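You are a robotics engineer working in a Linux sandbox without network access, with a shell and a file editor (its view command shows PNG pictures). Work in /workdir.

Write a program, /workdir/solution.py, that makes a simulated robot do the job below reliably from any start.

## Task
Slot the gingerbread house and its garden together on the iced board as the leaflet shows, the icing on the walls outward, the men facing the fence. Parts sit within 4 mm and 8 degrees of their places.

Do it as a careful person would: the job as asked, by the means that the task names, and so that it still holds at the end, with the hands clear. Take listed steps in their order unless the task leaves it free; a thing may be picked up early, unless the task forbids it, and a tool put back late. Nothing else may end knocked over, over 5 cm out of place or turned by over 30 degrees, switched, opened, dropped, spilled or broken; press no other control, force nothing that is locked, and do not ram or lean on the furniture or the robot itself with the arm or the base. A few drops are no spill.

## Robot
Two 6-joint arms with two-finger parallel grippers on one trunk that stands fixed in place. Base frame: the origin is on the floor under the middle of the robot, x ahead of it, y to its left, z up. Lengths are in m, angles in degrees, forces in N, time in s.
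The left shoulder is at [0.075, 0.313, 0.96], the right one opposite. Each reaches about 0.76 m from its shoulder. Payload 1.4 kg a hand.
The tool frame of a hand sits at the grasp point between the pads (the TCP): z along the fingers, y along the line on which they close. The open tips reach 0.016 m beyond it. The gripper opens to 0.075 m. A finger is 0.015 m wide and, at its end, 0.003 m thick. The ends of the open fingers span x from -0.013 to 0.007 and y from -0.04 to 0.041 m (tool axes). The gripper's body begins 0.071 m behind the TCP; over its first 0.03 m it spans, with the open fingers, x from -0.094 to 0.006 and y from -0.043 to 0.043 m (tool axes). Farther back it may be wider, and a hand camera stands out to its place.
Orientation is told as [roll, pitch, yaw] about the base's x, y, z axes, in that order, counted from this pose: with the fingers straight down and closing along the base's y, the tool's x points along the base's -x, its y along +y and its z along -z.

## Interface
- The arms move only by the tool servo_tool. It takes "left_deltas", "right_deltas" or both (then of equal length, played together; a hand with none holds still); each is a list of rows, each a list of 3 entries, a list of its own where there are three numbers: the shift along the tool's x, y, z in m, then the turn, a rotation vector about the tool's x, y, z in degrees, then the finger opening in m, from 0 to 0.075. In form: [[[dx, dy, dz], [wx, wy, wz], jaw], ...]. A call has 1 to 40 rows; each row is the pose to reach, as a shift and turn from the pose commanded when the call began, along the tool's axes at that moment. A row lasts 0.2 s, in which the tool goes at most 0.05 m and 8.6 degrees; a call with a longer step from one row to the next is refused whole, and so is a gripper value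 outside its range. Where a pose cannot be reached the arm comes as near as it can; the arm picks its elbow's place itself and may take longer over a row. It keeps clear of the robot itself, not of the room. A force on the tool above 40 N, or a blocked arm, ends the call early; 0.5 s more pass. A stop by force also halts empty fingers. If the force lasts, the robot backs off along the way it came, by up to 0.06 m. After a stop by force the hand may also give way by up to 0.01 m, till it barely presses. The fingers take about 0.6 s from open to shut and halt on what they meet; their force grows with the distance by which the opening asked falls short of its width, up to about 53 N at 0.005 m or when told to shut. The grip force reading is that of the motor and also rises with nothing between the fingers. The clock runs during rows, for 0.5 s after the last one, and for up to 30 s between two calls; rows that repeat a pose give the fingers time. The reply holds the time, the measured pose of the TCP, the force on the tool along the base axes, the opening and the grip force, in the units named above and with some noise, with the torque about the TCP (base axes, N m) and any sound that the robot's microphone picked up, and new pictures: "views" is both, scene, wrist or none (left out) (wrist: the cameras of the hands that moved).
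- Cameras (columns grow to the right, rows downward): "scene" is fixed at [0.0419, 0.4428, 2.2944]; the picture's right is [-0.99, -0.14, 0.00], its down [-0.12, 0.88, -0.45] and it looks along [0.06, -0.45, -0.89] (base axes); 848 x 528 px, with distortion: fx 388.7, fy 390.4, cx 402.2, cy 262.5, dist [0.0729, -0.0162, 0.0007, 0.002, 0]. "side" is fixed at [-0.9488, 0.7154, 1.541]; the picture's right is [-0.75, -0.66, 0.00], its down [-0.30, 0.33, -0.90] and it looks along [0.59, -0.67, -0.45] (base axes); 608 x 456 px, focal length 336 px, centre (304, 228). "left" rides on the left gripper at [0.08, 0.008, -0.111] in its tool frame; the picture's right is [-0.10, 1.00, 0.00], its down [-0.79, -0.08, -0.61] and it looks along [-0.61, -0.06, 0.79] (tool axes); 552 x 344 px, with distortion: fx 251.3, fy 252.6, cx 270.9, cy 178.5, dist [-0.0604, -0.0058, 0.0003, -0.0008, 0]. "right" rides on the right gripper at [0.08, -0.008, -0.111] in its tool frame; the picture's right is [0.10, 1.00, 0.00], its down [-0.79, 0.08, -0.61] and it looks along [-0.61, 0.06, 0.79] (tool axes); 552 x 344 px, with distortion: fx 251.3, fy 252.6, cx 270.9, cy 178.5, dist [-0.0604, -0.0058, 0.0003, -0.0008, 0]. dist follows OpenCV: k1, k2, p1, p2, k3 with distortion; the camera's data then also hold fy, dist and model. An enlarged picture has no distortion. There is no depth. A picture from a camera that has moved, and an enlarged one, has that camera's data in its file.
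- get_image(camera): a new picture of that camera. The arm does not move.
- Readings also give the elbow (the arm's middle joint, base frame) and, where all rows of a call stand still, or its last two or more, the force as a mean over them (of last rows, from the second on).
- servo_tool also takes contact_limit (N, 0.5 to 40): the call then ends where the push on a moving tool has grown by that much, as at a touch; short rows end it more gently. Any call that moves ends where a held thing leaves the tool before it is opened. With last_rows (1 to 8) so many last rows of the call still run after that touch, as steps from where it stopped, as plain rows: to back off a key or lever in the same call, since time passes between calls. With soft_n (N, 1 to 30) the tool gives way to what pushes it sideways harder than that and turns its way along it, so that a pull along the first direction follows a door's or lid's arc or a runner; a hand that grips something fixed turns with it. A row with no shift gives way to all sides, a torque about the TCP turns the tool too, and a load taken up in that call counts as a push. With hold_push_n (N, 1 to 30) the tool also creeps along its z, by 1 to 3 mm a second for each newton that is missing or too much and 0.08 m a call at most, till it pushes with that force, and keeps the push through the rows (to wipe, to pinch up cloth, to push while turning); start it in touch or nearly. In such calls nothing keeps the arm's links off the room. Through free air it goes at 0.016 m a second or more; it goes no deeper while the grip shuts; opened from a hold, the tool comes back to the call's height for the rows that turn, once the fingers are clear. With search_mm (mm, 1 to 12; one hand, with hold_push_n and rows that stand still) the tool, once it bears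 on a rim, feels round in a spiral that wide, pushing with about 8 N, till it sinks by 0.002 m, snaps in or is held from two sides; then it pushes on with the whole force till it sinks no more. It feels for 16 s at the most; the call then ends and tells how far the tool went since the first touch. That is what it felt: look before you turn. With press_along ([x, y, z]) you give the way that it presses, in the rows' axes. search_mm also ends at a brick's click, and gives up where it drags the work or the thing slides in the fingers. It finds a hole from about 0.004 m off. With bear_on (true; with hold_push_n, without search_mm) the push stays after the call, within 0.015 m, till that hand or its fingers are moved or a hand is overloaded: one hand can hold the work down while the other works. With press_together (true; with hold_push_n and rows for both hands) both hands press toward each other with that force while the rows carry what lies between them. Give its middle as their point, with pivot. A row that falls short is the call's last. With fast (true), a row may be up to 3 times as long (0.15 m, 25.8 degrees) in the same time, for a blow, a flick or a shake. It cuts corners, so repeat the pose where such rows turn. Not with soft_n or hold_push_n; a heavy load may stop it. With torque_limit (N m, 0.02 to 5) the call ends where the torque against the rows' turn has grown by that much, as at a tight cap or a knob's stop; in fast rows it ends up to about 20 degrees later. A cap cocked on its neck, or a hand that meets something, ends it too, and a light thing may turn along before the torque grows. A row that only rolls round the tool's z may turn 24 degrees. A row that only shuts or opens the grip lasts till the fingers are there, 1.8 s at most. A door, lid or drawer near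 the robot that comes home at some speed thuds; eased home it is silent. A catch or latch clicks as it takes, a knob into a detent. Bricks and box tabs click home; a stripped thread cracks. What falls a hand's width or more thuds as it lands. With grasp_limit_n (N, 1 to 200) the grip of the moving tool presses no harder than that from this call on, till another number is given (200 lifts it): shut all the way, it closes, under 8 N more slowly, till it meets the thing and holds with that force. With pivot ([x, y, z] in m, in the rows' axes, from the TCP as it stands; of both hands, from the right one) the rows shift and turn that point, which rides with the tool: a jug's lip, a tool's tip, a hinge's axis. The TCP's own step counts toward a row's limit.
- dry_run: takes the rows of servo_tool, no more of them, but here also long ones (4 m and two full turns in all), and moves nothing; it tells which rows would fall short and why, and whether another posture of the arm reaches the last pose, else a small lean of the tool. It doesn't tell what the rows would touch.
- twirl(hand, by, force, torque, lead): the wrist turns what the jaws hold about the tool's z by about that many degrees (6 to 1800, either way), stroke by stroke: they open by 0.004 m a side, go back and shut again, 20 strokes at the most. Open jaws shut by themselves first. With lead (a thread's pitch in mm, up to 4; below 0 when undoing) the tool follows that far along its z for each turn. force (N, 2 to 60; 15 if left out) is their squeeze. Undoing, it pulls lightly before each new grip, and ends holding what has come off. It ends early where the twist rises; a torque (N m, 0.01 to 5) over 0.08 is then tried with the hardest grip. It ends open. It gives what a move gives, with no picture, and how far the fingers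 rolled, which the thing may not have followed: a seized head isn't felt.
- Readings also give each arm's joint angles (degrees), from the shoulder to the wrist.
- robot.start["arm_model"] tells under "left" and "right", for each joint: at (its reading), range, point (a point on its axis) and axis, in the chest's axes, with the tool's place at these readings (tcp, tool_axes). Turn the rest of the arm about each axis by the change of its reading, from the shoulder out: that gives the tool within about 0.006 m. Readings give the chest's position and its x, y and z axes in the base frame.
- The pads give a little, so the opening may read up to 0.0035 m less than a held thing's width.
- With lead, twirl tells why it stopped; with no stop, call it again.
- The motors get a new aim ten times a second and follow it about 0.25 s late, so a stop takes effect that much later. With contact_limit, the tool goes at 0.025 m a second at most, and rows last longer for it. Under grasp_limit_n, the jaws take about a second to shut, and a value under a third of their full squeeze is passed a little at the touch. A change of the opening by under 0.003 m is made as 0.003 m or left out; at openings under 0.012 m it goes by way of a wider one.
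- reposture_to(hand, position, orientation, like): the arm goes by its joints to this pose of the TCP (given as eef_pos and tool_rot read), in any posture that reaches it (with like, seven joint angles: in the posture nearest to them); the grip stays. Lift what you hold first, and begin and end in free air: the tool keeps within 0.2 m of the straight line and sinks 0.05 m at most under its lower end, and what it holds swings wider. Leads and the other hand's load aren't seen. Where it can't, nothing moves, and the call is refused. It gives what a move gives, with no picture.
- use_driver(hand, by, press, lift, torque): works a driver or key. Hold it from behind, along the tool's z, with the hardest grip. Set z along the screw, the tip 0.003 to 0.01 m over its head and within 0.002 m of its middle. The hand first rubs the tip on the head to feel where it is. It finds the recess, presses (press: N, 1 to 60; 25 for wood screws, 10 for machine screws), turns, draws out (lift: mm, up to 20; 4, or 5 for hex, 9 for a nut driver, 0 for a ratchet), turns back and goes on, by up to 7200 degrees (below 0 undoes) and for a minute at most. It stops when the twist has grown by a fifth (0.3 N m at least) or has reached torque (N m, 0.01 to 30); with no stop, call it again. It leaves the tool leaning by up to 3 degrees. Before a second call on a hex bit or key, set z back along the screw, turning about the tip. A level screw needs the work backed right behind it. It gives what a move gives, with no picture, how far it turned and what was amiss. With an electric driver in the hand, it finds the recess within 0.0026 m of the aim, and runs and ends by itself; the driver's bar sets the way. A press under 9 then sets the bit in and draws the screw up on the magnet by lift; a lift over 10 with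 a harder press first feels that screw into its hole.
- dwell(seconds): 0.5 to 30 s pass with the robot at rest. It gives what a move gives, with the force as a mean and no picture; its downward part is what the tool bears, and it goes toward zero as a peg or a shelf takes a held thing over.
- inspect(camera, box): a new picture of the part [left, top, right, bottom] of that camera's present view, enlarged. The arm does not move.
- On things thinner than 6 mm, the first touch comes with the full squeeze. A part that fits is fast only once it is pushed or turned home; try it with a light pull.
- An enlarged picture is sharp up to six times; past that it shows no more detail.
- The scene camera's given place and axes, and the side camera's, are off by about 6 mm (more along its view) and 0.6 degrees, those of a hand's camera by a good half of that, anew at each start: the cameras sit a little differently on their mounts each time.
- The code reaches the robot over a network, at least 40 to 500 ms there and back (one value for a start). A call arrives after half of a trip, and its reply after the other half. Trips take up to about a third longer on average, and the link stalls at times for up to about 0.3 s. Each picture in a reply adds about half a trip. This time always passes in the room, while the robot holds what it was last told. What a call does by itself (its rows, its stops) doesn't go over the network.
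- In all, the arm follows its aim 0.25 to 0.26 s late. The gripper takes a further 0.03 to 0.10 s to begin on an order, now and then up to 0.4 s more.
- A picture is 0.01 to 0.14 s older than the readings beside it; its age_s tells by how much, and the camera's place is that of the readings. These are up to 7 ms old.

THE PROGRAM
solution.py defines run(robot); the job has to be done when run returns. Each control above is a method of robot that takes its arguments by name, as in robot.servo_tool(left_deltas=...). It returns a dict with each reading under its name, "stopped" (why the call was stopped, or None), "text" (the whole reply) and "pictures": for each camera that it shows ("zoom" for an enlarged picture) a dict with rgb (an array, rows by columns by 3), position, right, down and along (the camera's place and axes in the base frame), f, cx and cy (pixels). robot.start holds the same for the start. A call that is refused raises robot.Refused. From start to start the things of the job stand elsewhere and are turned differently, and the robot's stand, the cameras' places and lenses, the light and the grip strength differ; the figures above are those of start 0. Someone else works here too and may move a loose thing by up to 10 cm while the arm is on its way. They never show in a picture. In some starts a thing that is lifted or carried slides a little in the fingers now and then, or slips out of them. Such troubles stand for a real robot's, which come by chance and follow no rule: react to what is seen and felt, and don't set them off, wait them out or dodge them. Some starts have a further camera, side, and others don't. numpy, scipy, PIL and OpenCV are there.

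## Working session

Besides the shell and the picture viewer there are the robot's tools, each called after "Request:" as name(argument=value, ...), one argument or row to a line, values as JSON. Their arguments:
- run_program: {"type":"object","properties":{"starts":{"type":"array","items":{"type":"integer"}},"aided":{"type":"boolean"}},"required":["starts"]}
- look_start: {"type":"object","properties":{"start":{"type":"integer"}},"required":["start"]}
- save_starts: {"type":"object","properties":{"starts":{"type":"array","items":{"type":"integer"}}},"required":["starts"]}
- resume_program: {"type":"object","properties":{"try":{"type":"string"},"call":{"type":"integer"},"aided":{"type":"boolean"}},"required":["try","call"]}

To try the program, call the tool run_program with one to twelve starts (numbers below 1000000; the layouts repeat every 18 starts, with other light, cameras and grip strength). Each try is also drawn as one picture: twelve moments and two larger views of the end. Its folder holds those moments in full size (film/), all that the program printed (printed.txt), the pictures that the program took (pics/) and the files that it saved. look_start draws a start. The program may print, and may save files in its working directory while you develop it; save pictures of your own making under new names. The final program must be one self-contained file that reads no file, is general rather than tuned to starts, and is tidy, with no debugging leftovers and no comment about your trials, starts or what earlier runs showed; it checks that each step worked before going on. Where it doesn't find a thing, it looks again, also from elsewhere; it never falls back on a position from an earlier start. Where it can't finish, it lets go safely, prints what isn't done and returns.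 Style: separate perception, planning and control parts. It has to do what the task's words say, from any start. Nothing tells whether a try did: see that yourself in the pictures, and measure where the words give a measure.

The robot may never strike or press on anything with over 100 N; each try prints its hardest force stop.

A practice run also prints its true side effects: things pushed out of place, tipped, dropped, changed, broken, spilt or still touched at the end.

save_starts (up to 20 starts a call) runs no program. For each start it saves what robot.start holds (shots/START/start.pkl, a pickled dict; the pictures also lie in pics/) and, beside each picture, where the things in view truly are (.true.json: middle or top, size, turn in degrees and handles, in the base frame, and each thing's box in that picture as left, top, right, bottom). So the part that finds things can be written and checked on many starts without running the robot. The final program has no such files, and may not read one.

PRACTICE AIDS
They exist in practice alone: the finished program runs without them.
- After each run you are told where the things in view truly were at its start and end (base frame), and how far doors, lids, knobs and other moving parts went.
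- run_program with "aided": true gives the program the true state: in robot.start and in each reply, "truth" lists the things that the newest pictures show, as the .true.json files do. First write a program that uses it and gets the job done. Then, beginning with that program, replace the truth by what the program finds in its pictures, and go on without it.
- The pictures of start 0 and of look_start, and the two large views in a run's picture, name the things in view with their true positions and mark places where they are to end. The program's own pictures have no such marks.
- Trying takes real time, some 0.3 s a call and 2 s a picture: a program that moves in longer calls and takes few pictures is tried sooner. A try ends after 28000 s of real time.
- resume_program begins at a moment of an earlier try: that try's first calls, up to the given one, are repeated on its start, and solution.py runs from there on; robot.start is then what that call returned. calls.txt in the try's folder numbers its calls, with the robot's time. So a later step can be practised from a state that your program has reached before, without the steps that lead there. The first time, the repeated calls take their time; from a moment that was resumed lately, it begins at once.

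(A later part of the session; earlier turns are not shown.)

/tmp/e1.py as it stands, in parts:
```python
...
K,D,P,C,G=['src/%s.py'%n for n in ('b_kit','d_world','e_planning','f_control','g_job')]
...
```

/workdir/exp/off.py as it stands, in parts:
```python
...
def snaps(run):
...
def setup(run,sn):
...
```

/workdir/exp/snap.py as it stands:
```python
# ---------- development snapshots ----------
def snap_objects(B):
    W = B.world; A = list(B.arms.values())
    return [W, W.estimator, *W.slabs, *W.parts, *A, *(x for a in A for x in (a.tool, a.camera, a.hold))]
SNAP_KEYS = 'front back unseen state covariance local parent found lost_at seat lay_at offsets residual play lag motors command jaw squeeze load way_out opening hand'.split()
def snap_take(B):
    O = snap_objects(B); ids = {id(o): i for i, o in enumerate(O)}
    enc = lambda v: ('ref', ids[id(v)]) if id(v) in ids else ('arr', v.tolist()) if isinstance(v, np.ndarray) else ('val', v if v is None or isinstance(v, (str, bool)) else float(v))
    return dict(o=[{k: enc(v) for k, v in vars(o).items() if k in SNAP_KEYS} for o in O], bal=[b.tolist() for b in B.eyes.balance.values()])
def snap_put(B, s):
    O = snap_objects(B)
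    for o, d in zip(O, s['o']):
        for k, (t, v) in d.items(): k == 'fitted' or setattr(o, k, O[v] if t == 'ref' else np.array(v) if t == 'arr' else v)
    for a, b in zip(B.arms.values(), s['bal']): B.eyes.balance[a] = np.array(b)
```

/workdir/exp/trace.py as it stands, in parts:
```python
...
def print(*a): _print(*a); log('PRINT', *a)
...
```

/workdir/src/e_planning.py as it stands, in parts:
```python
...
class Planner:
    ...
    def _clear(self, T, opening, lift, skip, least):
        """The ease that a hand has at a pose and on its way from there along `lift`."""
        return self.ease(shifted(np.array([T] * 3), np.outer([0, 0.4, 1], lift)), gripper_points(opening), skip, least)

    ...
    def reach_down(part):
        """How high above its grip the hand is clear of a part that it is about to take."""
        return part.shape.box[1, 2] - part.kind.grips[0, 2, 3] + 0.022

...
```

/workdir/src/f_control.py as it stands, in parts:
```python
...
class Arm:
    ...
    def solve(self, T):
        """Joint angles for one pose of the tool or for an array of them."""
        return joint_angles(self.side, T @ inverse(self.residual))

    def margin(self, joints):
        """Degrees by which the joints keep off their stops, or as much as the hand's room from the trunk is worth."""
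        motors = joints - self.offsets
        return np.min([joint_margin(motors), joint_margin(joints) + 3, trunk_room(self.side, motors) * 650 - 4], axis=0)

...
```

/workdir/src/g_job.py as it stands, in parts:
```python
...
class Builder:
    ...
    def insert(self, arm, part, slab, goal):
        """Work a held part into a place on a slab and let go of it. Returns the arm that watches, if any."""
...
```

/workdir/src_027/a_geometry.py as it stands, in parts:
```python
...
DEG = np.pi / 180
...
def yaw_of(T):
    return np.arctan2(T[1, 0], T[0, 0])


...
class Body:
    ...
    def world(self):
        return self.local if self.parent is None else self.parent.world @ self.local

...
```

View /workdir/v/a.png

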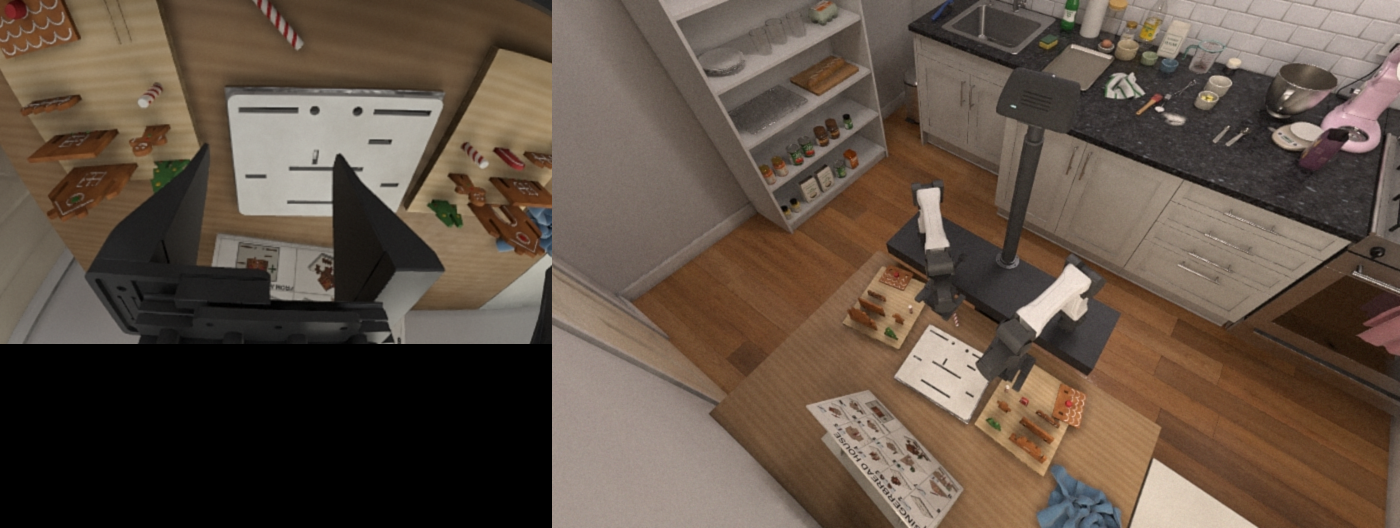

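Request:
run_program(
  starts=[2,5,7,11,13,16],
)

```text
start 2: the program ran to its end; ended at 1313 s after 693 calls; force stops 0; side effects: none; picture: runs/028_start2/film.png
truly, at the start (base frame, m): iced cake board middle [0.404, 0.038, 0.752], turned -85.0 degrees; door gable middle [0.464, 0.375, 0.807], turned -90.0 degrees; window gable middle [0.444, -0.312, 0.807], turned -80.0 degrees; gingerbread wall middle [0.404, 0.375, 0.781], turned -90.0 degrees; gingerbread wall middle [0.385, -0.323, 0.781], turned -80.0 degrees; gingerbread door middle [0.349, 0.305, 0.774], turned -90.0 degrees; short tree biscuit middle [0.464, 0.26, 0.779], turned -90.0 degrees; tall tree biscuit middle [0.424, -0.199, 0.788], turned -80.0 degrees; gingerbread man middle [0.404, 0.26, 0.784], turned -90.0 degrees; gingerbread man middle [0.365, -0.209, 0.784], turned -80.0 degrees; gingerbread fence middle [0.349, 0.39, 0.768], turned -90.0 degrees; gingerbread fence middle [0.334, -0.347, 0.768], turned -80.0 degrees; short peppermint stick middle [0.349, 0.24, 0.775], turned -90.0 degrees; short peppermint stick middle [0.307, -0.199, 0.775], turned -80.0 degrees; gingerbread roof middle [0.268, 0.428, 0.769], turned 101.0 degrees; gingerbread roof middle [0.223, -0.345, 0.769], turned 11.0 degrees
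truly, at the end (base frame, m): iced cake board middle [0.365, 0.021, 0.752], turned -72.0 degrees; door gable middle [0.369, 0.023, 0.814], turned -72.0 degrees; window gable middle [0.437, 0.044, 0.815], turned 108.0 degrees; gingerbread wall middle [0.392, 0.071, 0.8], turned -162.0 degrees; gingerbread wall middle [0.416, -0.005, 0.8], turned 18.0 degrees; gingerbread door middle [0.355, -0.001, 0.781], turned 18.0 degrees; short tree biscuit middle [0.366, 0.134, 0.786], turned -73.0 degrees; tall tree biscuit middle [0.366, 0.134, 0.807], turned 16.0 degrees; gingerbread man middle [0.301, 0.074, 0.791], turned -71.0 degrees; gingerbread man middle [0.416, -0.076, 0.791], turned -72.0 degrees; gingerbread fence middle [0.253, 0.078, 0.775], turned -72.0 degrees; gingerbread fence middle [0.307, -0.09, 0.775], turned -72.0 degrees; short peppermint stick middle [0.271, 0.02, 0.782], turned -132.0 degrees; short peppermint stick middle [0.288, -0.033, 0.782], turned -58.0 degrees; gingerbread roof middle [0.39, 0.075, 0.857], turned 108.0 degrees; gingerbread roof middle [0.415, -0.008, 0.857], turned -72.0 degrees
door gable: it does not go in
window gable: it does not go in
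right roof: it does not go in
right roof: it does not go in
ridge stick: no grip reaches it
ridge stick: no grip reaches it
ridge stick: no grip reaches it
ridge stick: no grip reaches it
t 1313 calls 545 real 2042 cpu 90 fitted: ?111111011111111

start 5: the program ran to its end; ended at 1322 s after 650 calls; force stops 0; side effects: none; picture: runs/028_start5/film.png
truly, at the start (base frame, m): iced cake board middle [0.444, -0.012, 0.752], turned -85.0 degrees; door gable middle [0.514, 0.325, 0.807], turned -90.0 degrees; window gable middle [0.514, -0.368, 0.807], turned -91.0 degrees; gingerbread wall middle [0.454, 0.325, 0.781], turned -90.0 degrees; gingerbread wall middle [0.454, -0.367, 0.781], turned -91.0 degrees; gingerbread door middle [0.399, 0.255, 0.774], turned -90.0 degrees; short tree biscuit middle [0.514, 0.21, 0.779], turned -90.0 degrees; tall tree biscuit middle [0.516, -0.253, 0.788], turned -91.0 degrees; gingerbread man middle [0.454, 0.21, 0.784], turned -90.0 degrees; gingerbread man middle [0.456, -0.252, 0.784], turned -91.0 degrees; gingerbread fence middle [0.399, 0.34, 0.768], turned -90.0 degrees; gingerbread fence middle [0.399, -0.381, 0.768], turned -91.0 degrees; short peppermint stick middle [0.399, 0.19, 0.775], turned -90.0 degrees; short peppermint stick middle [0.401, -0.231, 0.775], turned -91.0 degrees; gingerbread roof middle [0.324, 0.325, 0.769], turned -90.0 degrees; gingerbread roof middle [0.277, -0.43, 0.769], turned 150.0 degrees
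truly, at the end (base frame, m): iced cake board middle [0.363, -0.021, 0.752], turned -72.0 degrees; door gable middle [0.367, -0.02, 0.814], turned -71.0 degrees; window gable middle [0.435, 0.003, 0.814], turned 109.0 degrees; gingerbread wall middle [0.389, 0.031, 0.8], turned -161.0 degrees; gingerbread wall middle [0.415, -0.047, 0.8], turned 19.0 degrees; gingerbread door middle [0.353, -0.044, 0.781], turned -162.0 degrees; short tree biscuit middle [0.362, 0.092, 0.786], turned -71.0 degrees; tall tree biscuit middle [0.362, 0.094, 0.807], turned 19.0 degrees; gingerbread man middle [0.298, 0.032, 0.791], turned -72.0 degrees; gingerbread man middle [0.415, -0.118, 0.791], turned -71.0 degrees; gingerbread fence middle [0.249, 0.034, 0.775], turned -72.0 degrees; gingerbread fence middle [0.305, -0.133, 0.775], turned -72.0 degrees; short peppermint stick middle [0.268, -0.023, 0.782], turned -130.0 degrees; short peppermint stick middle [0.286, -0.076, 0.782], turned -57.0 degrees; gingerbread roof middle [0.388, 0.032, 0.857], turned 109.0 degrees; gingerbread roof middle [0.416, -0.049, 0.857], turned -71.0 degrees
door gable: it is not down in its place
t 1322 calls 496 real 1927 cpu 89 fitted: ?111111111111111

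start 7: the program ran to its end; ended at 1337 s after 696 calls; force stops 0; side effects: none; picture: runs/028_start7/film.png
truly, at the start (base frame, m): iced cake board middle [0.456, -0.011, 0.752], turned -89.0 degrees; door gable middle [0.514, 0.325, 0.807], turned -90.0 degrees; window gable middle [0.486, -0.367, 0.807], turned -85.0 degrees; gingerbread wall middle [0.454, 0.325, 0.781], turned -90.0 degrees; gingerbread wall middle [0.426, -0.372, 0.781], turned -85.0 degrees; gingerbread door middle [0.399, 0.255, 0.774], turned -90.0 degrees; short tree biscuit middle [0.514, 0.21, 0.779], turned -90.0 degrees; tall tree biscuit middle [0.477, -0.253, 0.788], turned -85.0 degrees; gingerbread man middle [0.454, 0.21, 0.784], turned -90.0 degrees; gingerbread man middle [0.417, -0.258, 0.784], turned -85.0 degrees; gingerbread fence middle [0.399, 0.34, 0.768], turned -90.0 degrees; gingerbread fence middle [0.373, -0.392, 0.768], turned -85.0 degrees; short peppermint stick middle [0.399, 0.19, 0.775], turned -90.0 degrees; short peppermint stick middle [0.36, -0.242, 0.775], turned -85.0 degrees; gingerbread roof middle [0.324, 0.325, 0.769], turned -90.0 degrees; gingerbread roof middle [0.254, -0.424, 0.769], turned 150.0 degrees
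truly, at the end (base frame, m): iced cake board middle [0.369, -0.028, 0.752], turned -72.0 degrees; door gable middle [0.373, -0.026, 0.814], turned -73.0 degrees; window gable middle [0.441, -0.005, 0.814], turned 108.0 degrees; gingerbread wall middle [0.395, 0.024, 0.8], turned -162.0 degrees; gingerbread wall middle [0.42, -0.054, 0.8], turned 18.0 degrees; gingerbread door middle [0.358, -0.05, 0.781], turned 18.0 degrees; short tree biscuit middle [0.37, 0.086, 0.786], turned -72.0 degrees; tall tree biscuit middle [0.37, 0.087, 0.807], turned 17.0 degrees; gingerbread man middle [0.298, 0.023, 0.791], turned -72.0 degrees; gingerbread man middle [0.419, -0.125, 0.791], turned -72.0 degrees; gingerbread fence middle [0.256, 0.029, 0.775], turned -72.0 degrees; gingerbread fence middle [0.31, -0.139, 0.775], turned -72.0 degrees; short peppermint stick middle [0.274, -0.028, 0.782], turned -132.0 degrees; short peppermint stick middle [0.291, -0.082, 0.784], turned -58.0 degrees; gingerbread roof middle [0.395, 0.026, 0.857], turned 107.0 degrees; gingerbread roof middle [0.419, -0.057, 0.857], turned -73.0 degrees
door gable: it does not go in
left man: it is not in its place
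left man: no grip reaches it
left man: no grip reaches it
left man: no grip reaches it
right man: it is not down in its place
right man: the fingers have met something
left fence: it does not go in
t 1337 calls 533 real 2065 cpu 106 fitted: 1111111111011111

start 11: the program ran to its end; ended at 1372 s after 784 calls; force stops 0; side effects: none; picture: runs/028_start11/film.png
truly, at the start (base frame, m): iced cake board middle [0.463, -0.032, 0.752], turned -179.0 degrees; door gable middle [0.564, 0.325, 0.807], turned -90.0 degrees; window gable middle [0.563, -0.355, 0.807], turned -91.0 degrees; gingerbread wall middle [0.504, 0.325, 0.781], turned -90.0 degrees; gingerbread wall middle [0.503, -0.354, 0.781], turned -91.0 degrees; gingerbread door middle [0.449, 0.255, 0.774], turned -90.0 degrees; short tree biscuit middle [0.564, 0.21, 0.779], turned -90.0 degrees; tall tree biscuit middle [0.564, -0.24, 0.788], turned -91.0 degrees; gingerbread man middle [0.504, 0.21, 0.784], turned -90.0 degrees; gingerbread man middle [0.504, -0.239, 0.784], turned -91.0 degrees; gingerbread fence middle [0.449, 0.34, 0.768], turned -90.0 degrees; gingerbread fence middle [0.447, -0.368, 0.768], turned -91.0 degrees; short peppermint stick middle [0.449, 0.19, 0.775], turned -90.0 degrees; short peppermint stick middle [0.449, -0.219, 0.775], turned -91.0 degrees; gingerbread roof middle [0.374, 0.325, 0.769], turned -90.0 degrees; gingerbread roof middle [0.326, -0.336, 0.769], turned 9.0 degrees
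truly, at the end (base frame, m): iced cake board middle [0.375, -0.021, 0.752], turned -72.0 degrees; door gable middle [0.379, -0.019, 0.814], turned -72.0 degrees; window gable middle [0.447, 0.003, 0.814], turned 108.0 degrees; gingerbread wall middle [0.401, 0.029, 0.8], turned -162.0 degrees; gingerbread wall middle [0.426, -0.046, 0.8], turned 18.0 degrees; gingerbread door middle [0.364, -0.044, 0.781], turned -161.0 degrees; short tree biscuit middle [0.374, 0.092, 0.786], turned -72.0 degrees; tall tree biscuit middle [0.374, 0.092, 0.807], turned 18.0 degrees; gingerbread man middle [0.311, 0.032, 0.791], turned -71.0 degrees; gingerbread man middle [0.428, -0.117, 0.791], turned -71.0 degrees; gingerbread fence middle [0.263, 0.034, 0.775], turned -72.0 degrees; gingerbread fence middle [0.316, -0.132, 0.775], turned -72.0 degrees; short peppermint stick middle [0.28, -0.022, 0.784], turned -131.0 degrees; short peppermint stick middle [0.298, -0.076, 0.782], turned -56.0 degrees; gingerbread roof middle [0.401, 0.033, 0.857], turned 108.0 degrees; gingerbread roof middle [0.427, -0.048, 0.857], turned -72.0 degrees
ridge stick: the right arm stopped (stopped in row 7 (right hand): the held thing left the tool; the commanded pose is now the measured one)
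left man: it does not go in
t 1372 calls 625 real 2142 cpu 92 fitted: 1?11111111111111

start 13: the program ran to its end; ended at 1142 s after 620 calls; force stops 0; side effects: none; picture: runs/028_start13/film.png
truly, at the start (base frame, m): iced cake board middle [0.493, -0.126, 0.752], turned -16.0 degrees; door gable middle [0.614, 0.225, 0.807], turned -90.0 degrees; window gable middle [0.619, -0.468, 0.807], turned -90.0 degrees; gingerbread wall middle [0.554, 0.225, 0.781], turned -90.0 degrees; gingerbread wall middle [0.559, -0.468, 0.781], turned -90.0 degrees; gingerbread door middle [0.499, 0.155, 0.774], turned -90.0 degrees; short tree biscuit middle [0.614, 0.11, 0.779], turned -90.0 degrees; tall tree biscuit middle [0.619, -0.353, 0.788], turned -90.0 degrees; gingerbread man middle [0.554, 0.11, 0.784], turned -90.0 degrees; gingerbread man middle [0.559, -0.353, 0.784], turned -90.0 degrees; gingerbread fence middle [0.499, 0.24, 0.768], turned -90.0 degrees; gingerbread fence middle [0.504, -0.483, 0.768], turned -90.0 degrees; short peppermint stick middle [0.499, 0.09, 0.775], turned -90.0 degrees; short peppermint stick middle [0.504, -0.333, 0.775], turned -90.0 degrees; gingerbread roof middle [0.424, 0.225, 0.769], turned -90.0 degrees; gingerbread roof middle [0.411, -0.519, 0.769], turned 76.0 degrees
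truly, at the end (base frame, m): iced cake board middle [0.361, -0.126, 0.752], turned -68.0 degrees; door gable middle [0.365, -0.124, 0.814], turned -68.0 degrees; window gable middle [0.431, -0.098, 0.814], turned 112.0 degrees; gingerbread wall middle [0.423, 0.224, 0.787], turned -89.0 degrees; gingerbread wall middle [0.445, -0.478, 0.781], turned -90.0 degrees; gingerbread door middle [0.369, 0.156, 0.774], turned -89.0 degrees; short tree biscuit middle [0.354, -0.013, 0.786], turned -68.0 degrees; tall tree biscuit middle [0.355, -0.013, 0.807], turned 21.0 degrees; gingerbread man middle [0.294, -0.078, 0.791], turned -68.0 degrees; gingerbread man middle [0.419, -0.219, 0.791], turned -68.0 degrees; gingerbread fence middle [0.246, -0.078, 0.775], turned -68.0 degrees; gingerbread fence middle [0.31, -0.24, 0.775], turned -68.0 degrees; short peppermint stick middle [0.267, -0.133, 0.785], turned -113.0 degrees; short peppermint stick middle [0.288, -0.185, 0.782], turned -55.0 degrees; gingerbread roof middle [0.383, -0.071, 0.857], turned 112.0 degrees; gingerbread roof middle [0.414, -0.151, 0.857], turned -68.0 degrees
ridge stick: no grip reaches it
ridge stick: no grip reaches it
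door gable: it does not go in
left wall: the board has been moved
left wall: it has shifted too far in the fingers
left wall: it has shifted too far in the fingers
left wall: it has shifted too far in the fingers
right wall: no grip reaches it
right wall: no grip reaches it
right wall: no grip reaches it
right wall: no grip reaches it
door: no grip reaches it
door: no grip reaches it
door: no grip reaches it
door: no grip reaches it
ridge stick: no grip reaches it
ridge stick: no grip reaches it
ridge stick: no grip reaches it
ridge stick: no grip reaches it
left rack: no hand gets a hold on the left rack
left rack: no hand gets a hold on the left rack
left rack: no hand gets a hold on the left rack
right rack: no hand gets a hold on the right rack
right rack: no hand gets a hold on the right rack
right rack: no hand gets a hold on the right rack
t 1141 calls 500 real 1728 cpu 80 fitted: 1100011011111111

start 16: the program ran to its end; ended at 1081 s after 590 calls; force stops 0; side effects: none; picture: runs/028_start16/film.png
truly, at the start (base frame, m): iced cake board middle [0.443, 0.089, 0.752], turned -87.0 degrees; door gable middle [0.514, 0.425, 0.807], turned -90.0 degrees; window gable middle [0.513, -0.262, 0.807], turned -89.0 degrees; gingerbread wall middle [0.454, 0.425, 0.781], turned -90.0 degrees; gingerbread wall middle [0.453, -0.263, 0.781], turned -89.0 degrees; gingerbread door middle [0.399, 0.355, 0.774], turned -90.0 degrees; short tree biscuit middle [0.514, 0.31, 0.779], turned -90.0 degrees; tall tree biscuit middle [0.511, -0.147, 0.788], turned -89.0 degrees; gingerbread man middle [0.454, 0.31, 0.784], turned -90.0 degrees; gingerbread man middle [0.451, -0.148, 0.784], turned -89.0 degrees; gingerbread fence middle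 [0.399, 0.44, 0.768], turned -90.0 degrees; gingerbread fence middle [0.398, -0.279, 0.768], turned -89.0 degrees; short peppermint stick middle [0.399, 0.29, 0.775], turned -90.0 degrees; short peppermint stick middle [0.396, -0.129, 0.775], turned -89.0 degrees; gingerbread roof middle [0.324, 0.425, 0.769], turned -90.0 degrees; gingerbread roof middle [0.273, -0.244, 0.769], turned 101.0 degrees
truly, at the end (base frame, m): iced cake board middle [0.368, 0.045, 0.752], turned -73.0 degrees; door gable middle [0.372, 0.046, 0.814], turned -73.0 degrees; window gable middle [0.441, 0.067, 0.814], turned 107.0 degrees; gingerbread wall middle [0.396, 0.095, 0.8], turned -162.0 degrees; gingerbread wall middle [0.419, 0.018, 0.8], turned 18.0 degrees; gingerbread door middle [0.358, 0.022, 0.781], turned 17.0 degrees; short tree biscuit middle [0.371, 0.158, 0.786], turned -73.0 degrees; tall tree biscuit middle [0.372, 0.158, 0.807], turned -164.0 degrees; gingerbread man middle [0.306, 0.099, 0.791], turned -73.0 degrees; gingerbread man middle [0.419, -0.054, 0.791], turned -73.0 degrees; gingerbread fence middle [0.258, 0.103, 0.775], turned 107.0 degrees; gingerbread fence middle [0.309, -0.066, 0.775], turned -73.0 degrees; short peppermint stick middle [0.274, 0.045, 0.783], turned -134.0 degrees; short peppermint stick middle [0.291, -0.008, 0.782], turned -58.0 degrees; gingerbread roof middle [0.395, 0.098, 0.857], turned 107.0 degrees; gingerbread roof middle [0.419, 0.015, 0.857], turned -73.0 degrees
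t 1081 calls 454 real 1581 cpu 84 fitted: 1111111111111111
```

```bash
cd /workdir && cp -r src src_028; ls runs/028_start2 | grep -v '^o_' | head -20; grep -n -i "stick" runs/028_start2/log.txt | head -20; echo; grep -n "PRINT\|slide\|handle\|from\|stick" runs/028_start13/log.txt | head -50
```

```text
calls.txt
film
film.png
joints.pkl
log.txt
pics
printed.txt
snaps.pkl
solution.py
15:   37   refit_loose right ridge stick False 0.46,0.20,0.32,0.35>0.35 0.000 0.000 0.0 z0.000 tilt 0 #9 
16:   37  find_loose right ridge stick False  0.000 0.000 0.0 z0.000 #10 (1.6s)
19:   49  find_loose right ridge stick False 0.07,0.07,0.07 0.000 0.000 0.0 z0.000 #11 (0.9s)
22:   53  find_loose right ridge stick False 0.32,0.34,0.07 0.000 0.000 0.0 z0.000 #12 (1.0s)
25:   57   refit_loose right ridge stick True 0.79,0.71,0.59,0.93>0.93 0.213 -0.066 50.2 z0.748 tilt 0 #13 
26:   57  find_loose right ridge stick True  0.213 -0.066 50.2 z0.748 #14 (1.3s)
448:  812  > carry ridge stick board
449:  812   > grasp right ridge stick board
450:  812  PRINT ridge stick: no grip reaches it
451:  812  > carry ridge stick board
452:  812   > grasp right ridge stick board
453:  812  PRINT ridge stick: no grip reaches it
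454:  812  > carry ridge stick board
455:  812   > grasp right ridge stick board
456:  812  PRINT ridge stick: no grip reaches it
457:  812  > carry ridge stick board
458:  812   > grasp right ridge stick board
459:  812  PRINT ridge stick: no grip reaches it

21:   48   refit_loose right ridge stick True 0.73,0.72,0.62,0.97>0.97 0.438 -0.378 33.6 z0.766 tilt 0 #12 
22:   48  find_loose right ridge stick True  0.438 -0.378 33.6 z0.766 #13 (1.3s)
23:   48  > slide right rack
24:   48    from 0.612 -0.498 -92.7 to [ 500.  -497.5]
25:   48   > carry ridge stick right rack
26:   48    > grasp right ridge stick right rack
27:   48   PRINT ridge stick: no grip reaches it
28:   48   > carry ridge stick right rack
29:   48    > grasp right ridge stick right rack
30:   48   PRINT ridge stick: no grip reaches it
31:   48   choose_handle right rack right [  -5.  -115.    25.1] lean -15 n 9 
37:   89  slide right rack 0.498 -0.501 -94.6 (2.4s)
38:   89  > slide left rack
39:   89    from 0.637 0.202 -93.1 to [500.  202.3]
40:   89   choose_handle left rack left [   5. -115.   24.] lean 0 n 11 
46:  128  slide left rack 0.499 0.207 -91.5 
47:  128  > slide board
48:  128    from 0.502 -0.143 -17.9 to [ 368.6 -135.1]
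49:  128   choose_handle board right [ 0.  40.   8.1] lean -15 n 17 
55:  180  slide board 0.369 -0.139 -70.3 
79:  229     allow_for_slide  True [-0.2 0.0 1.0 0.2 -0.4 0.1] 
87:  239     allow_for_slide  True [-0.2 0.0 1.0 0.2 -0.4 0.1] 
95:  250     allow_for_slide  True [-0.2 0.0 1.0 0.2 -0.4 0.1] 
97:  250  PRINT door gable: it does not go in
168:  382  PRINT left wall: the board has been moved
170:  386  PRINT left wall: it has shifted too far in the fingers
172:  387  PRINT left wall: it has shifted too far in the fingers
174:  388  PRINT left wall: it has shifted too far in the fingers
199:  426     allow_for_slide  True [1.1 -0.6 1.3 0.2 0.1 0.5] 
204:  432     allow_for_slide  True [1.1 -0.6 1.3 0.2 0.1 0.5] 
209:  437     allow_for_slide  True [1.1 -0.6 1.3 0.2 0.1 0.5] 
223:  451  PRINT right wall: no grip reaches it
226:  451  PRINT right wall: no grip reaches it
229:  451  PRINT right wall: no grip reaches it
232:  451  PRINT right wall: no grip reaches it
235:  451  PRINT door: no grip reaches it
238:  451  PRINT door: no grip reaches it
241:  451  PRINT door: no grip reaches it
244:  451  PRINT door: no grip reaches it
324:  588  > carry ridge stick board
325:  588   > grasp right ridge stick board
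326:  588  PRINT ridge stick: no grip reaches it
327:  588  > carry ridge stick board
328:  588   > grasp right ridge stick board
329:  588  PRINT ridge stick: no grip reaches it
330:  588  > carry ridge stick board
331:  588   > grasp right ridge stick board
332:  588  PRINT ridge stick: no grip reaches it
333:  588  > carry ridge stick board
334:  588   > grasp right ridge stick board
```

```bash
cd /workdir && sed -n '56,110p;150,180p' runs/028_start13/log.txt | cut -c1-170
```

```text
  180  > carry door gable board
  180   > grasp left door gable board
  180    choose_grip left door gable score 10.9 lean -30 open 31 
  189    track left left rack True 0.94 0.501 0.208 -91.3 res [-0.7 -1.0 1.1 -0.2 -0.0 0.1] 
  189    refit_seated left door gable True 0.88 [-0.0 0.0 -0.0 0.0 -0.0 0.0]  
  199     set_jaw  6.4 
  200    pinch  6.1 
  200   > insert left door gable board
  202    line  [-284.2 233.1 35.2 -0.6 0.1 -20.7] 
  207    choose_view right  
  210     track right board True 0.98 0.370 -0.139 -70.2 res [0.1 0.4 0.0 0.2 -0.6 -0.1] 
  210     track left board True 0.95 0.370 -0.140 -70.6 res [1.5 -0.3 2.9 -0.5 -0.0 0.1] 
  210    align left right door gable board True 0.83 hold [-0.2 0.1 1.0 0.0 -0.4 0.1]  #14 #15 
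  218     track left board True 0.97 0.370 -0.143 -70.9 res [2.8 0.3 2.6 -0.0 0.6 0.1] 
  218    align left door gable board True 0.82 hold [-0.2 0.0 1.0 0.2 -0.4 0.1]  #16  
  218    > work_home 
  220     line  [-4.0 0.0 12.4 7.5 0.8 -0.3] 
  221     line  [-1.3 2.8 14.9 7.7 0.3 0.0] 
  222     line  [-1.2 3.0 15.5 8.0 0.3 0.0] 
  226      push  [0.6 -1.7 9.8 -0.0 -0.2 0.0] 
  226     enter  True corner [ 0.6 -1.7  9.8] aim [0. 0.] 
  228     push  [1.1 -1.2 9.7 0.0 -0.3 0.1] 
  229     push  [1.2 -0.6 9.4 0.1 -0.3 0.1] 
  229     allow_for_slide  True [-0.2 0.0 1.0 0.2 -0.4 0.1] 
  230     line  [-0.5 0.0 13.8 7.5 0.7 -0.5] 
  232     line  [-0.5 2.0 14.7 7.8 0.5 -0.1] 
  233     line  [-0.4 2.8 15.5 7.9 0.4 0.0] 
  237      push  [2.1 -1.2 7.9 -0.2 0.2 0.1] 
  237     enter  True corner [ 2.1 -1.2  7.9] aim [2. 0.] 
  238     push  [3.6 -0.1 8.0 -0.0 -0.1 -0.0] 
  239     push  [2.9 0.1 7.4 0.1 0.0 -0.1] 
  239     allow_for_slide  True [-0.2 0.0 1.0 0.2 -0.4 0.1] 
  241     line  [-5.2 1.2 14.9 7.7 0.4 -0.3] 
  242     line  [-4.3 2.5 15.2 7.9 0.3 -0.2] 
  243     line  [-3.9 2.6 15.5 7.9 0.3 -0.1] 
  247      push  [-2.5 -1.8 7.8 -0.0 0.2 0.0] 
  247     enter  True corner [-2.5 -1.8  7.8] aim [-2.  0.] 
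  248     push  [-0.1 -0.7 6.4 0.1 -0.3 0.1] 
  250     push  [-0.1 0.1 6.4 0.2 -0.3 -0.2] 
  250     allow_for_slide  True [-0.2 0.0 1.0 0.2 -0.4 0.1] 
  250    work_home  False 
  250  PRINT door gable: it does not go in
  252  line  [1.6 3.3 25.2 8.0 -0.2 -0.2] 
  252  > carry door gable board
  252   > insert left door gable board
  256    choose_view right  
  259     track right board True 0.98 0.371 -0.142 -70.8 res [1.1 0.2 -0.3 0.3 -0.5 0.0] 
  259     track left board True 0.94 0.371 -0.142 -70.8 res [0.5 -1.0 1.7 -0.0 0.0 0.2] 
  259    align left right door gable board True 0.85 hold [1.3 -0.0 3.8 0.1 1.4 0.0]  #17 #18 
  267     track left board True 0.97 0.371 -0.143 -70.9 res [0.6 0.8 1.1 -0.3 0.6 0.1] 
  267    align left door gable board True 0.87 hold [1.2 -0.0 3.8 0.2 1.5 0.1]  #19  
  267    > work_home 
  269     line  [-2.9 -4.0 19.8 -7.9 0.6 0.0] 
  270     line  [-4.1 -5.0 13.5 -8.2 0.7 0.1] 
  271     line  [-3.4 -4.7 13.7 -8.1 0.6 0.1] 
  347  > verify window gable
  347   choose_view right  
  352   track right board True 0.92 0.372 -0.143 -70.8 res [0.8 -0.0 -0.2 0.2 -0.1 -0.1] 
  352   examine right window gable 0.89 [0.1 -0.6 0.2 -0.1 0.1 -0.1] sits #24 
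  352  > carry left wall board
  352   > grasp left left wall board
  352    choose_grip left left wall score -7.7 lean -30 open 31 
  360    track left left rack True 0.88 0.504 0.210 -91.9 res [-1.3 0.5 -1.3 0.9 0.7 -0.4] 
  360    refit_seated left left wall True 0.75 [0.0 0.4 -0.0 -0.0 -0.0 0.1]  
  370     set_jaw  6.4 
  370    pinch  6.4 
  370   > insert left left wall board
  373    line  [-146.9 -268.9 27.2 0.4 0.1 68.7] 
  379    choose_view right  
  382     track right board True 0.71,0.77,0.82 0.372 -0.142 -70.6 res [2.0 1.5 0.0 0.1 -0.4 -0.0] 
  382     track left board False 0.46,0.48,0.52 0.372 -0.142 -70.6 res [-1.3 0.5 -1.3 0.9 0.7 -0.4]#25 
  382     find left board False 0.45,0.19,0.21,0.19 0.372 -0.142 -70.6 [ 1.1  1.5 -2.1 -3.9 -1.5  0.5] #26 (0.9s)
  382    align left right left wall board True 0.72 hold [-2.7 -0.6 12.6 -0.2 0.8 0.3] [0.5 -0.4 0.4 -4.7 -0.1 -0.4] [0.0 -0.8 0.2 -0.1 0.1 -0.1] #27 #28 (2.5s)
  382  PRINT left wall: the board has been moved
  386  > carry left wall board
  386  PRINT left wall: it has shifted too far in the fingers
  387  > carry left wall board
  387  PRINT left wall: it has shifted too far in the fingers
  388  > carry left wall board
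  388  PRINT left wall: it has shifted too far in the fingers
  389  > carry left wall left rack
  389   > insert left left wall left rack
  394    choose_view right  
  397     track right board True 0.95 0.372 -0.142 -70.6 res [0.9 0.8 -0.1 0.2 -0.4 -0.1] 
  397     track left board True 0.88 0.372 -0.142 -70.6 res [-0.2 -1.2 1.2 0.1 0.3 0.2] 
  397    align left right left wall board True 0.89 hold [1.2 -0.3 1.3 -0.4 0.1 -0.0] [0.2 -0.2 0.0 -6.8 -0.1 -0.1] [-0.1 -0.2 0.0 3.4 -0.0 0.1] #29 #30 (0.7s)
```

```bash
cd /workdir && sed -n '111,125p' runs/028_start13/log.txt | cut -c1-150; for s in 2 7; do echo == $s; grep -n "" runs/028_start$s/log.txt | awk '/> insert left door gable/{p=1} /> carry window gable/{p=0} p' | grep -v " line \|choose_view\|allow_for" | cut -d: -f2- | cut -c1-140; done
```

```text
  275      push  [1.5 1.6 2.0 0.3 0.3 0.1] 
  275     enter  True corner [1.5 1.6 2. ] aim [0. 0.] 
  276     push  [2.0 1.1 0.4 0.3 -0.2 0.1] 
  276    work_home  True 
  277     line  [1.6 0.7 0.2 0.2 -0.1 0.0] 
  278     line  [1.4 0.5 0.2 0.2 -0.2 0.0] 
  278    set_straight  [-0.9 0.1 0.5 -0.2 -0.2 0.1] 
  280    set_jaw  16.0 
  283  carry door gable board done (0.9s)
  283  > verify door gable
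  283   choose_view left  
  286   track left board True 0.95 0.371 -0.144 -71.0 res [1.5 2.4 2.6 -0.4 0.3 0.1] 
  286   examine left door gable 0.82 [-0.5 -0.1 0.3 0.1 0.0 -0.1] sits #20 
  286  > carry window gable board
  286   > grasp right window gable board
== 2
  115   > insert left door gable board
  127     track right board True 0.97 0.365 0.022 -71.8 res [0.0 -0.2 -1.0 -0.1 -0.0 -0.1] 
  127     track left board True 0.96 0.365 0.022 -71.8 res [0.8 -0.8 1.2 -0.0 0.1 -0.1] 
  127    align left right door gable board True 0.74 hold [-1.5 0.5 10.0 -0.3 -1.6 -0.3]  #15 #16 
  136     track left board True 0.98 0.365 0.022 -71.9 res [0.4 0.7 1.4 -0.1 0.4 -0.0] 
  136    align left door gable board True 0.81 hold [-1.5 0.9 10.0 0.7 -1.7 0.1]  #17  
  136    > work_home 
  142      push  [-2.7 -4.1 5.6 -0.5 0.4 -0.2] 
  142     enter  True corner [-2.7 -4.1  5.7] aim [0. 0.] 
  143     push  [-1.5 -0.6 4.8 0.1 0.3 0.1] 
  144     push  [-1.2 -0.6 4.7 0.1 0.3 0.1] 
  152      push  [-1.0 -3.6 5.3 -0.4 0.6 0.1] 
  152     enter  True corner [-1.  -3.6  5.3] aim [2. 0.] 
  154     push  [-1.0 0.3 5.1 0.0 0.6 -0.3] 
  155     push  [-0.8 0.3 3.9 0.0 0.6 -0.3] 
  163      push  [-2.3 -3.5 5.4 -0.3 0.2 -0.3] 
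  163     enter  True corner [-2.3 -3.5  5.4] aim [-2.  0.] 
  164     push  [-1.0 0.8 4.9 0.3 -0.1 -0.2] 
  166     push  [-0.5 0.4 4.4 0.2 -0.1 -0.2] 
  166    work_home  False 
  166  PRINT door gable: it does not go in
  168  > carry door gable board
  168   > insert left door gable board
  176     track right board True 0.95 0.365 0.023 -71.9 res [0.5 -0.1 -1.2 0.0 0.2 -0.0] 
  176     track left board True 0.94 0.365 0.023 -71.9 res [0.8 -0.6 0.4 0.1 0.1 -0.2] 
  176    align left right door gable board True 0.80 hold [-1.8 0.5 16.2 -0.3 -1.4 -0.1]  #18 #19 
  185     track left board True 0.98 0.365 0.023 -72.0 res [0.6 0.4 1.5 -0.2 0.3 0.1] 
  185    align left door gable board True 0.84 hold [-1.8 0.5 16.2 0.8 -1.4 -0.1]  #20  
  185    > work_home 
  191      push  [0.3 -4.5 7.8 -0.6 -0.0 -0.1] 
  191     enter  True corner [ 0.3 -4.5  7.8] aim [0. 0.] 
  193     push  [3.5 0.1 5.6 0.2 -0.4 -0.2] 
  194     push  [2.7 0.2 -0.2 0.1 -0.4 -0.1] 
  194    work_home  True 
  197    set_straight  [-1.3 -0.1 -0.0 -0.0 -0.3 0.1] 
  200    set_jaw  16.2 
  202  carry door gable board done (1.2s)
  202  > verify door gable
  205   track left board True 0.95 0.364 0.023 -71.9 res [-1.1 1.2 -1.8 -0.1 0.3 0.1] 
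  205   examine left door gable 0.77 [0.3 -0.1 0.2 -0.1 -0.0 -0.2] sits #21 
== 7
  166   > insert left door gable board
  177     track right board True 0.97 0.362 -0.024 -71.5 res [0.5 -0.5 0.4 -0.0 0.1 -0.2] 
  177     track left board True 0.95 0.362 -0.024 -71.5 res [-0.2 -0.6 0.1 0.0 -0.2 -0.1] 
  177    align left right door gable board True 0.80 hold [0.3 -0.4 0.1 -0.2 0.1 -0.3]  #18 #19 
  186     track left board True 0.98 0.361 -0.024 -71.5 res [0.8 0.6 1.1 -0.2 0.1 0.1] 
  186    align left door gable board True 0.57 hold [0.3 -0.6 0.1 -0.2 0.1 -0.2]  #20  
  186    > work_home 
  192      push  [1.4 -2.9 9.1 -0.1 -0.4 0.1] 
  192     enter  True corner [ 1.4 -2.9  9.1] aim [0. 0.] 
  194     push  [1.1 -1.3 8.9 0.0 -0.3 0.1] 
  195     push  [1.7 -0.6 8.1 0.0 -0.4 0.1] 
  202      push  [2.3 -3.0 8.7 -0.2 -0.1 0.1] 
  202     enter  True corner [ 2.3 -3.   8.7] aim [2. 0.] 
  203     push  [2.3 -1.6 8.6 -0.1 -0.2 0.1] 
  204     push  [2.5 -1.4 8.0 -0.0 -0.2 0.1] 
  211      push  [-4.9 -2.3 6.8 -0.2 0.4 0.2] 
  211     enter  True corner [-4.9 -2.3  6.8] aim [-2.  0.] 
  212     push  [-5.1 -1.9 6.6 -0.2 0.4 -0.0] 
  214     push  [-1.5 -1.5 5.1 -0.2 -0.2 -0.1] 
  214    work_home  False 
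  214  PRINT door gable: it does not go in
  216  > carry door gable board
  216   > insert left door gable board
  224     track right board True 0.97 0.361 -0.024 -71.5 res [0.3 -0.2 0.2 0.0 0.2 0.1] 
  224     track left board True 0.95 0.361 -0.024 -71.5 res [0.0 -0.1 -0.1 -0.2 -0.1 -0.3] 
  224    align left right door gable board True 0.77 hold [-0.3 0.8 -0.7 -0.3 5.6 0.3]  #21 #22 
  233     track left board True 0.98 0.361 -0.024 -71.5 res [1.0 1.0 0.2 -0.3 0.3 0.0] 
  233    align left door gable board True 0.41 hold [-0.2 0.9 -0.7 -0.1 5.6 0.3]  #23  
  233    > work_home 
  238      push  [-2.9 2.9 9.1 0.5 0.2 0.0] 
  238     enter  True corner [-2.9  2.9  9.1] aim [0. 0.] 
  240     push  [-2.0 1.9 8.2 0.3 0.1 0.3] 
  241     push  [-1.9 1.7 7.9 0.3 0.1 0.1] 
  248      push  [1.6 2.9 10.0 0.1 0.0 0.2] 
  248     enter  False corner [ 1.6  2.9 10.1] aim [2. 0.] 
  249     push  [1.9 1.7 9.3 0.1 -0.2 0.4] 
  251     push  [2.1 1.1 8.2 0.0 -0.2 0.2] 
  257      push  [-2.9 3.1 3.8 0.1 0.1 -0.1] 
  257     enter  True corner [-2.9  3.1  3.8] aim [-2.  0.] 
  259     push  [-1.8 1.3 0.4 0.2 -0.3 -0.1] 
  259    work_home  True 
  262    set_straight  [0.5 1.0 -0.1 -0.0 0.1 -0.1] 
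  264    set_jaw  16.2 
  267  carry door gable board done (1.3s)
  267  > verify door gable
  270   track left board True 0.93 0.361 -0.024 -71.5 res [0.7 0.5 1.2 -0.1 -0.1 -0.1] 
  270   examine left door gable 0.80 [-0.2 -0.2 0.4 0.7 -0.1 0.3] sits #24 
```

```bash
cd /workdir && cat exp/off.py lib.py; cat > /tmp/a.py <<'E'
import sys; sys.path.insert(0,'exp'); sys.path.insert(0,'.')
from off import *
for run,part in (('028_start13','ridge stick'),('028_start2','ridge stick'),('028_start13','right wall'),('028_start13','door')):
    ss=[s for s in snaps(run) if s['tag']=='pick' and s['part']==part]
    for sn in (ss[0],ss[-1]):
        B=setup(run,sn); W=B.world; P=B.planner; p=[q for q in W.parts if q.name==part][0]; k=p.kind
        print(run,part,sn['t'],p.world[:3,3]*1e3,yaw_of(p.world)/DEG, p.parent and p.parent.name, p.local[:3,3]*1e3)
        for arm in B.arms.values():
            picks=p.world@k.grips; m=arm.margin(arm.solve(picks)); up=p.world[:3,2]*P.reach_down(p)
            room=np.array([P._clear(T,k.width+.01,up,[p],k.room) if mm>2 else -1 for T,mm in zip(picks,m)])
            pl=(W.board.world@p.goal@k.turns)[:,None]@k.grips; pm=arm.margin(arm.solve(pl)).max(0)
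            print('  ',arm.name,'pick m %.1f n %d room %.1f n %d place m %.1f both %d'%(m.max(),(m>2).sum(),room.max()*1e3,(room>0).sum(),pm.max(),((room>0)&(pm>2)).sum()))
E
python /tmp/a.py
```

```text
"offline perception harness: replays stored pictures with the world state at that moment"
import sys,os,time; sys.path.insert(0,'/workdir')
exec(open('/workdir/lib.py').read()); exec(open('/workdir/exp/snap.py').read())
class Fake:
    Refused=Exception
    def __init__(s,run): s.run=run; s.start=pickle.load(open('/workdir/shots/0/start.pkl','rb')); s.next={}
    def get_image(s,camera): return dict(pictures={camera:loadpic(s.next[camera])})
    def inspect(s,camera,box):
        d=loadpic(s.next[camera]); l,t,r,b=box; k=552/(r-l); f=d['f']*k; cx=(d['cx']-l)*k; cy=(d['cy']-t)*k
        K=np.array([[d['f'],0,d['cx']-.5],[0,d.get('fy',d['f']),d['cy']-.5],[0,0,1]]); K2=np.array([[f,0,cx-.5],[0,f,cy-.5],[0,0,1]])
        m=cv2.initUndistortRectifyMap(K,np.array(d['dist']),None,K2,(552,int((b-t)*k)),cv2.CV_32FC1)
        return dict(pictures=dict(zoom=dict(rgb=cv2.remap(d['rgb'],*m,cv2.INTER_CUBIC),f=f,cx=cx,cy=cy)))
def snaps(run):
    out=[]
    with open(run+'/snaps.pkl','rb') as f:
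        while True:
            try: out.append(pickle.load(f))
            except EOFError: break
    files=sorted((f[:-4] for f in glob.glob(run+'/pics/*.png') if '/000_' not in f),key=lambda f:int(os.path.basename(f).split('_')[0]))
    for s,f in zip([s for s in out if s['tag']=='pic'],files): s['file']=f
    return out
def mmdeg(s): return '[%s]' % ' '.join('%.1f' % v for v in np.r_[s[:3] / MM, s[3:] / DEG])
def setup(run,sn):
    R=Fake(run); B=Builder(R); snap_put(B,sn['s']); R.next[sn['cam']]=sn['file']
    for p in B.world.parts:
        if hasattr(p,'slotted'):
            p.seat=None
            if p.parent in B.world.slabs and p.slotted:
                c=(p.goal if p.parent is B.world.board else p.home)@p.kind.turns
                p.seat=min(c,key=lambda T:np.linalg.norm(gap(T,p.local)[3:]))
    return B,B.arms[sn['cam']]
def main_slab(B,arm):
    pic=B.eyes.latest[arm]; c=arm.camera.world; p=c[:3,3]+c[:3,2]*(B.world.table-c[2,3])/min(c[2,2],-.3)
    if arm.load is None: return min(B.world.slabs,key=lambda s:np.linalg.norm(apply(s.world,s.shape.box.mean(0))-(p+arm.tool.world[:3,3])/2))
    return min(B.world.slabs,key=lambda s:np.linalg.norm(apply(s.world,s.shape.box.mean(0))-arm.tool.world[:3,3]))
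def view(B,arm,k=2,pic=None,bodies=None):
    pic=pic or B.eyes.latest[arm]; sc=B.world.scene(); cs=[Contour(pic,b,sc) for b in bodies or sc]
    for c in cs: c.match(3)
    return draw(pic,cs,k)
def crop(im,pic,pts,k=2,size=(400,400),pad=15):
    px=pic.project(pts); c=(px.min(0)+px.max(0))/2*k; r=(np.ptp(px,axis=0).max()/2+pad)*k
    return cv2.resize(cv2.getRectSubPix(np.ascontiguousarray(im),(int(2*r),int(2*r)),(float(c[0]),float(c[1]))),size,interpolation=cv2.INTER_CUBIC)
import glob,json,pickle
for _f in sorted(glob.glob('/workdir/src/[a-y]_*.py')): exec(compile(open(_f).read(),_f,'exec'))
np.set_printoptions(precision=4,suppress=True,linewidth=170)
def loadpic(base):
    p=json.load(open(base+'.json')); p['rgb']=cv2.imread(base+'.png')[:,:,::-1].copy(); return p
def mk(base):
    d=loadpic(base); return Picture(d,Body('cam',None,Picture.reported_pose(d)))
def draw(pic,contours,k=2):
    im=cv2.resize(np.clip(pic.rgb,0,255).astype('u1'),None,fx=k,fy=k,interpolation=cv2.INTER_CUBIC)
    im[cv2.resize(pic.blocked,None,fx=k,fy=k,interpolation=0)>0,2]=110
    for c in contours:
        if c.picture is not pic or not len(c.points): continue
        for p,m,s,cr in zip(c.pixels(),c.misfit(),c.strength,c.crease):
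            col=((0,200,255) if cr else (0,255,0)) if s>0.1 and abs(m)<1.2 else (255,0,255)
            cv2.circle(im,(int((p[0]*k-.5)*16),int((p[1]*k-.5)*16)),16,col,-1,cv2.LINE_AA,4)
    return im
def wr(n,im): cv2.imwrite(n,np.ascontiguousarray(im[:,:,::-1]))
def sheet(ims,cols,size=(552,344),name='/workdir/v/a.png'):
    ims=[cv2.resize(i,size,interpolation=cv2.INTER_AREA) for i in ims]
    while len(ims)%cols: ims.append(ims[0]*0)
    wr(name,np.vstack([np.hstack(ims[r:r+cols]) for r in range(0,len(ims),cols)]))
def edge_table(contours,prism,cap=None):
    "mean outward offset (mm) of found edges per polygon side"
    acc={}
    for c in contours:
        if not len(c.points): continue
        L=c.points@prism.axes.T; m=c.misfit(); T=c.body.world
        for i,(p,l) in enumerate(zip(c.points,L)):
            if c.strength[i]<0.3 or c.crease[i] or min(abs(l[2]-prism.low),abs(l[2]-prism.high))>1e-6: continue
            rel=l[:2]-prism.starts; sh=np.clip((rel*prism.sides).sum(1)/(prism.sides**2).sum(1),0,1); d=np.linalg.norm(rel-sh[:,None]*prism.sides,axis=1); j=d.argmin()
            if d[j]>1e-5: continue
            n=np.r_[unit(prism.sides[j])[::-1]*[1,-1],0]@prism.axes
            a=c.picture.project(apply(T,np.array([p,p+n*1e-3]))); g=(a[1]-a[0])@c.normals[i]
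            if abs(g)>0.6: acc.setdefault(j,[]).append(m[i]/g)
    return {j:(np.median(v),len(v)) for j,v in sorted(acc.items())}
def show_edges(contours,prism,minlen=3):
    for j,(m,n) in edge_table(contours,prism).items():
        if np.linalg.norm(prism.sides[j])*1e3>minlen: print('  (%.1f,%.1f)-(%.1f,%.1f) %+.2f n%d'%(*prism.starts[j]*1e3,*(prism.starts[j]+prism.sides[j])*1e3,m,n),end=';')
    print()
class Rig:
    "offline stand-in for an arm: frames for a saved picture"
    def __init__(s,h,d,w=0.075,mount=None,err=None):
        s.reading=Body('r',None,Picture.reported_pose(d)@inverse(CAMERA_MOUNTS[h])); s.hand=Body('h',None,err,s.reading)
        s.camera=Body('c',None,CAMERA_MOUNTS[h].copy() if mount is None else mount,s.hand)
        s.fingers=[Body('f',FINGERS[k],pose(y=k*w/2),s.hand) for k in(-1,1)]; s.w=w
        s.pic=Picture(d,s.camera)
    def calib(s):
        s.pic.blocked[:]=0
        sp={s.camera:spread(np.array([2.2,2.2,5]),0.2)}; exp={s.camera:s.camera.local}
        s.pic.block(s.hand,None)
        Search(s.pic,s.hand,s.fingers,s.fingers).refine(sp,[3*MM,1.5*MM])
        f=Fit([s.pic],s.fingers,sp,s.fingers,(5,3,2,2),exp); s.pic.block(s.hand,s.w); return f
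def scatter(x,y,c,xr,yr,title='',w=260,h=200):
    im=np.full((h,w,3),255,'u1'); P=lambda a,b:(int((np.clip(a,*xr)-xr[0])/(xr[1]-xr[0])*(w-6)+3),int(h-3-(np.clip(b,*yr)-yr[0])/(yr[1]-yr[0])*(h-6)))
    for g in np.arange(-5,5,.5): cv2.line(im,P(g,yr[0]),P(g,yr[1]),(0,0,0) if g==0 else (220,220,220)); cv2.line(im,P(xr[0],g),P(xr[1],g),(0,0,0) if g==0 else (220,220,220))
    for a,b,k in zip(x,y,c): cv2.circle(im,P(a,b),3,(int(127+127*k),40,int(127-127*k)),-1)
    cv2.putText(im,title,(4,12),0,.4,(0,0,0)); return imTraceback (most recent call last):
  File "/tmp/a.py", line 4, in <module>
    ss=[s for s in snaps(run) if s['tag']=='pick' and s['part']==part]
                   ~~~~~^^^^^
  File "/workdir/exp/off.py", line 15, in snaps
    with open(run+'/snaps.pkl','rb') as f:
         ~~~~^^^^^^^^^^^^^^^^^^^^^^^
FileNotFoundError: [Errno 2] No such file or directory: '028_start13/snaps.pkl'
```

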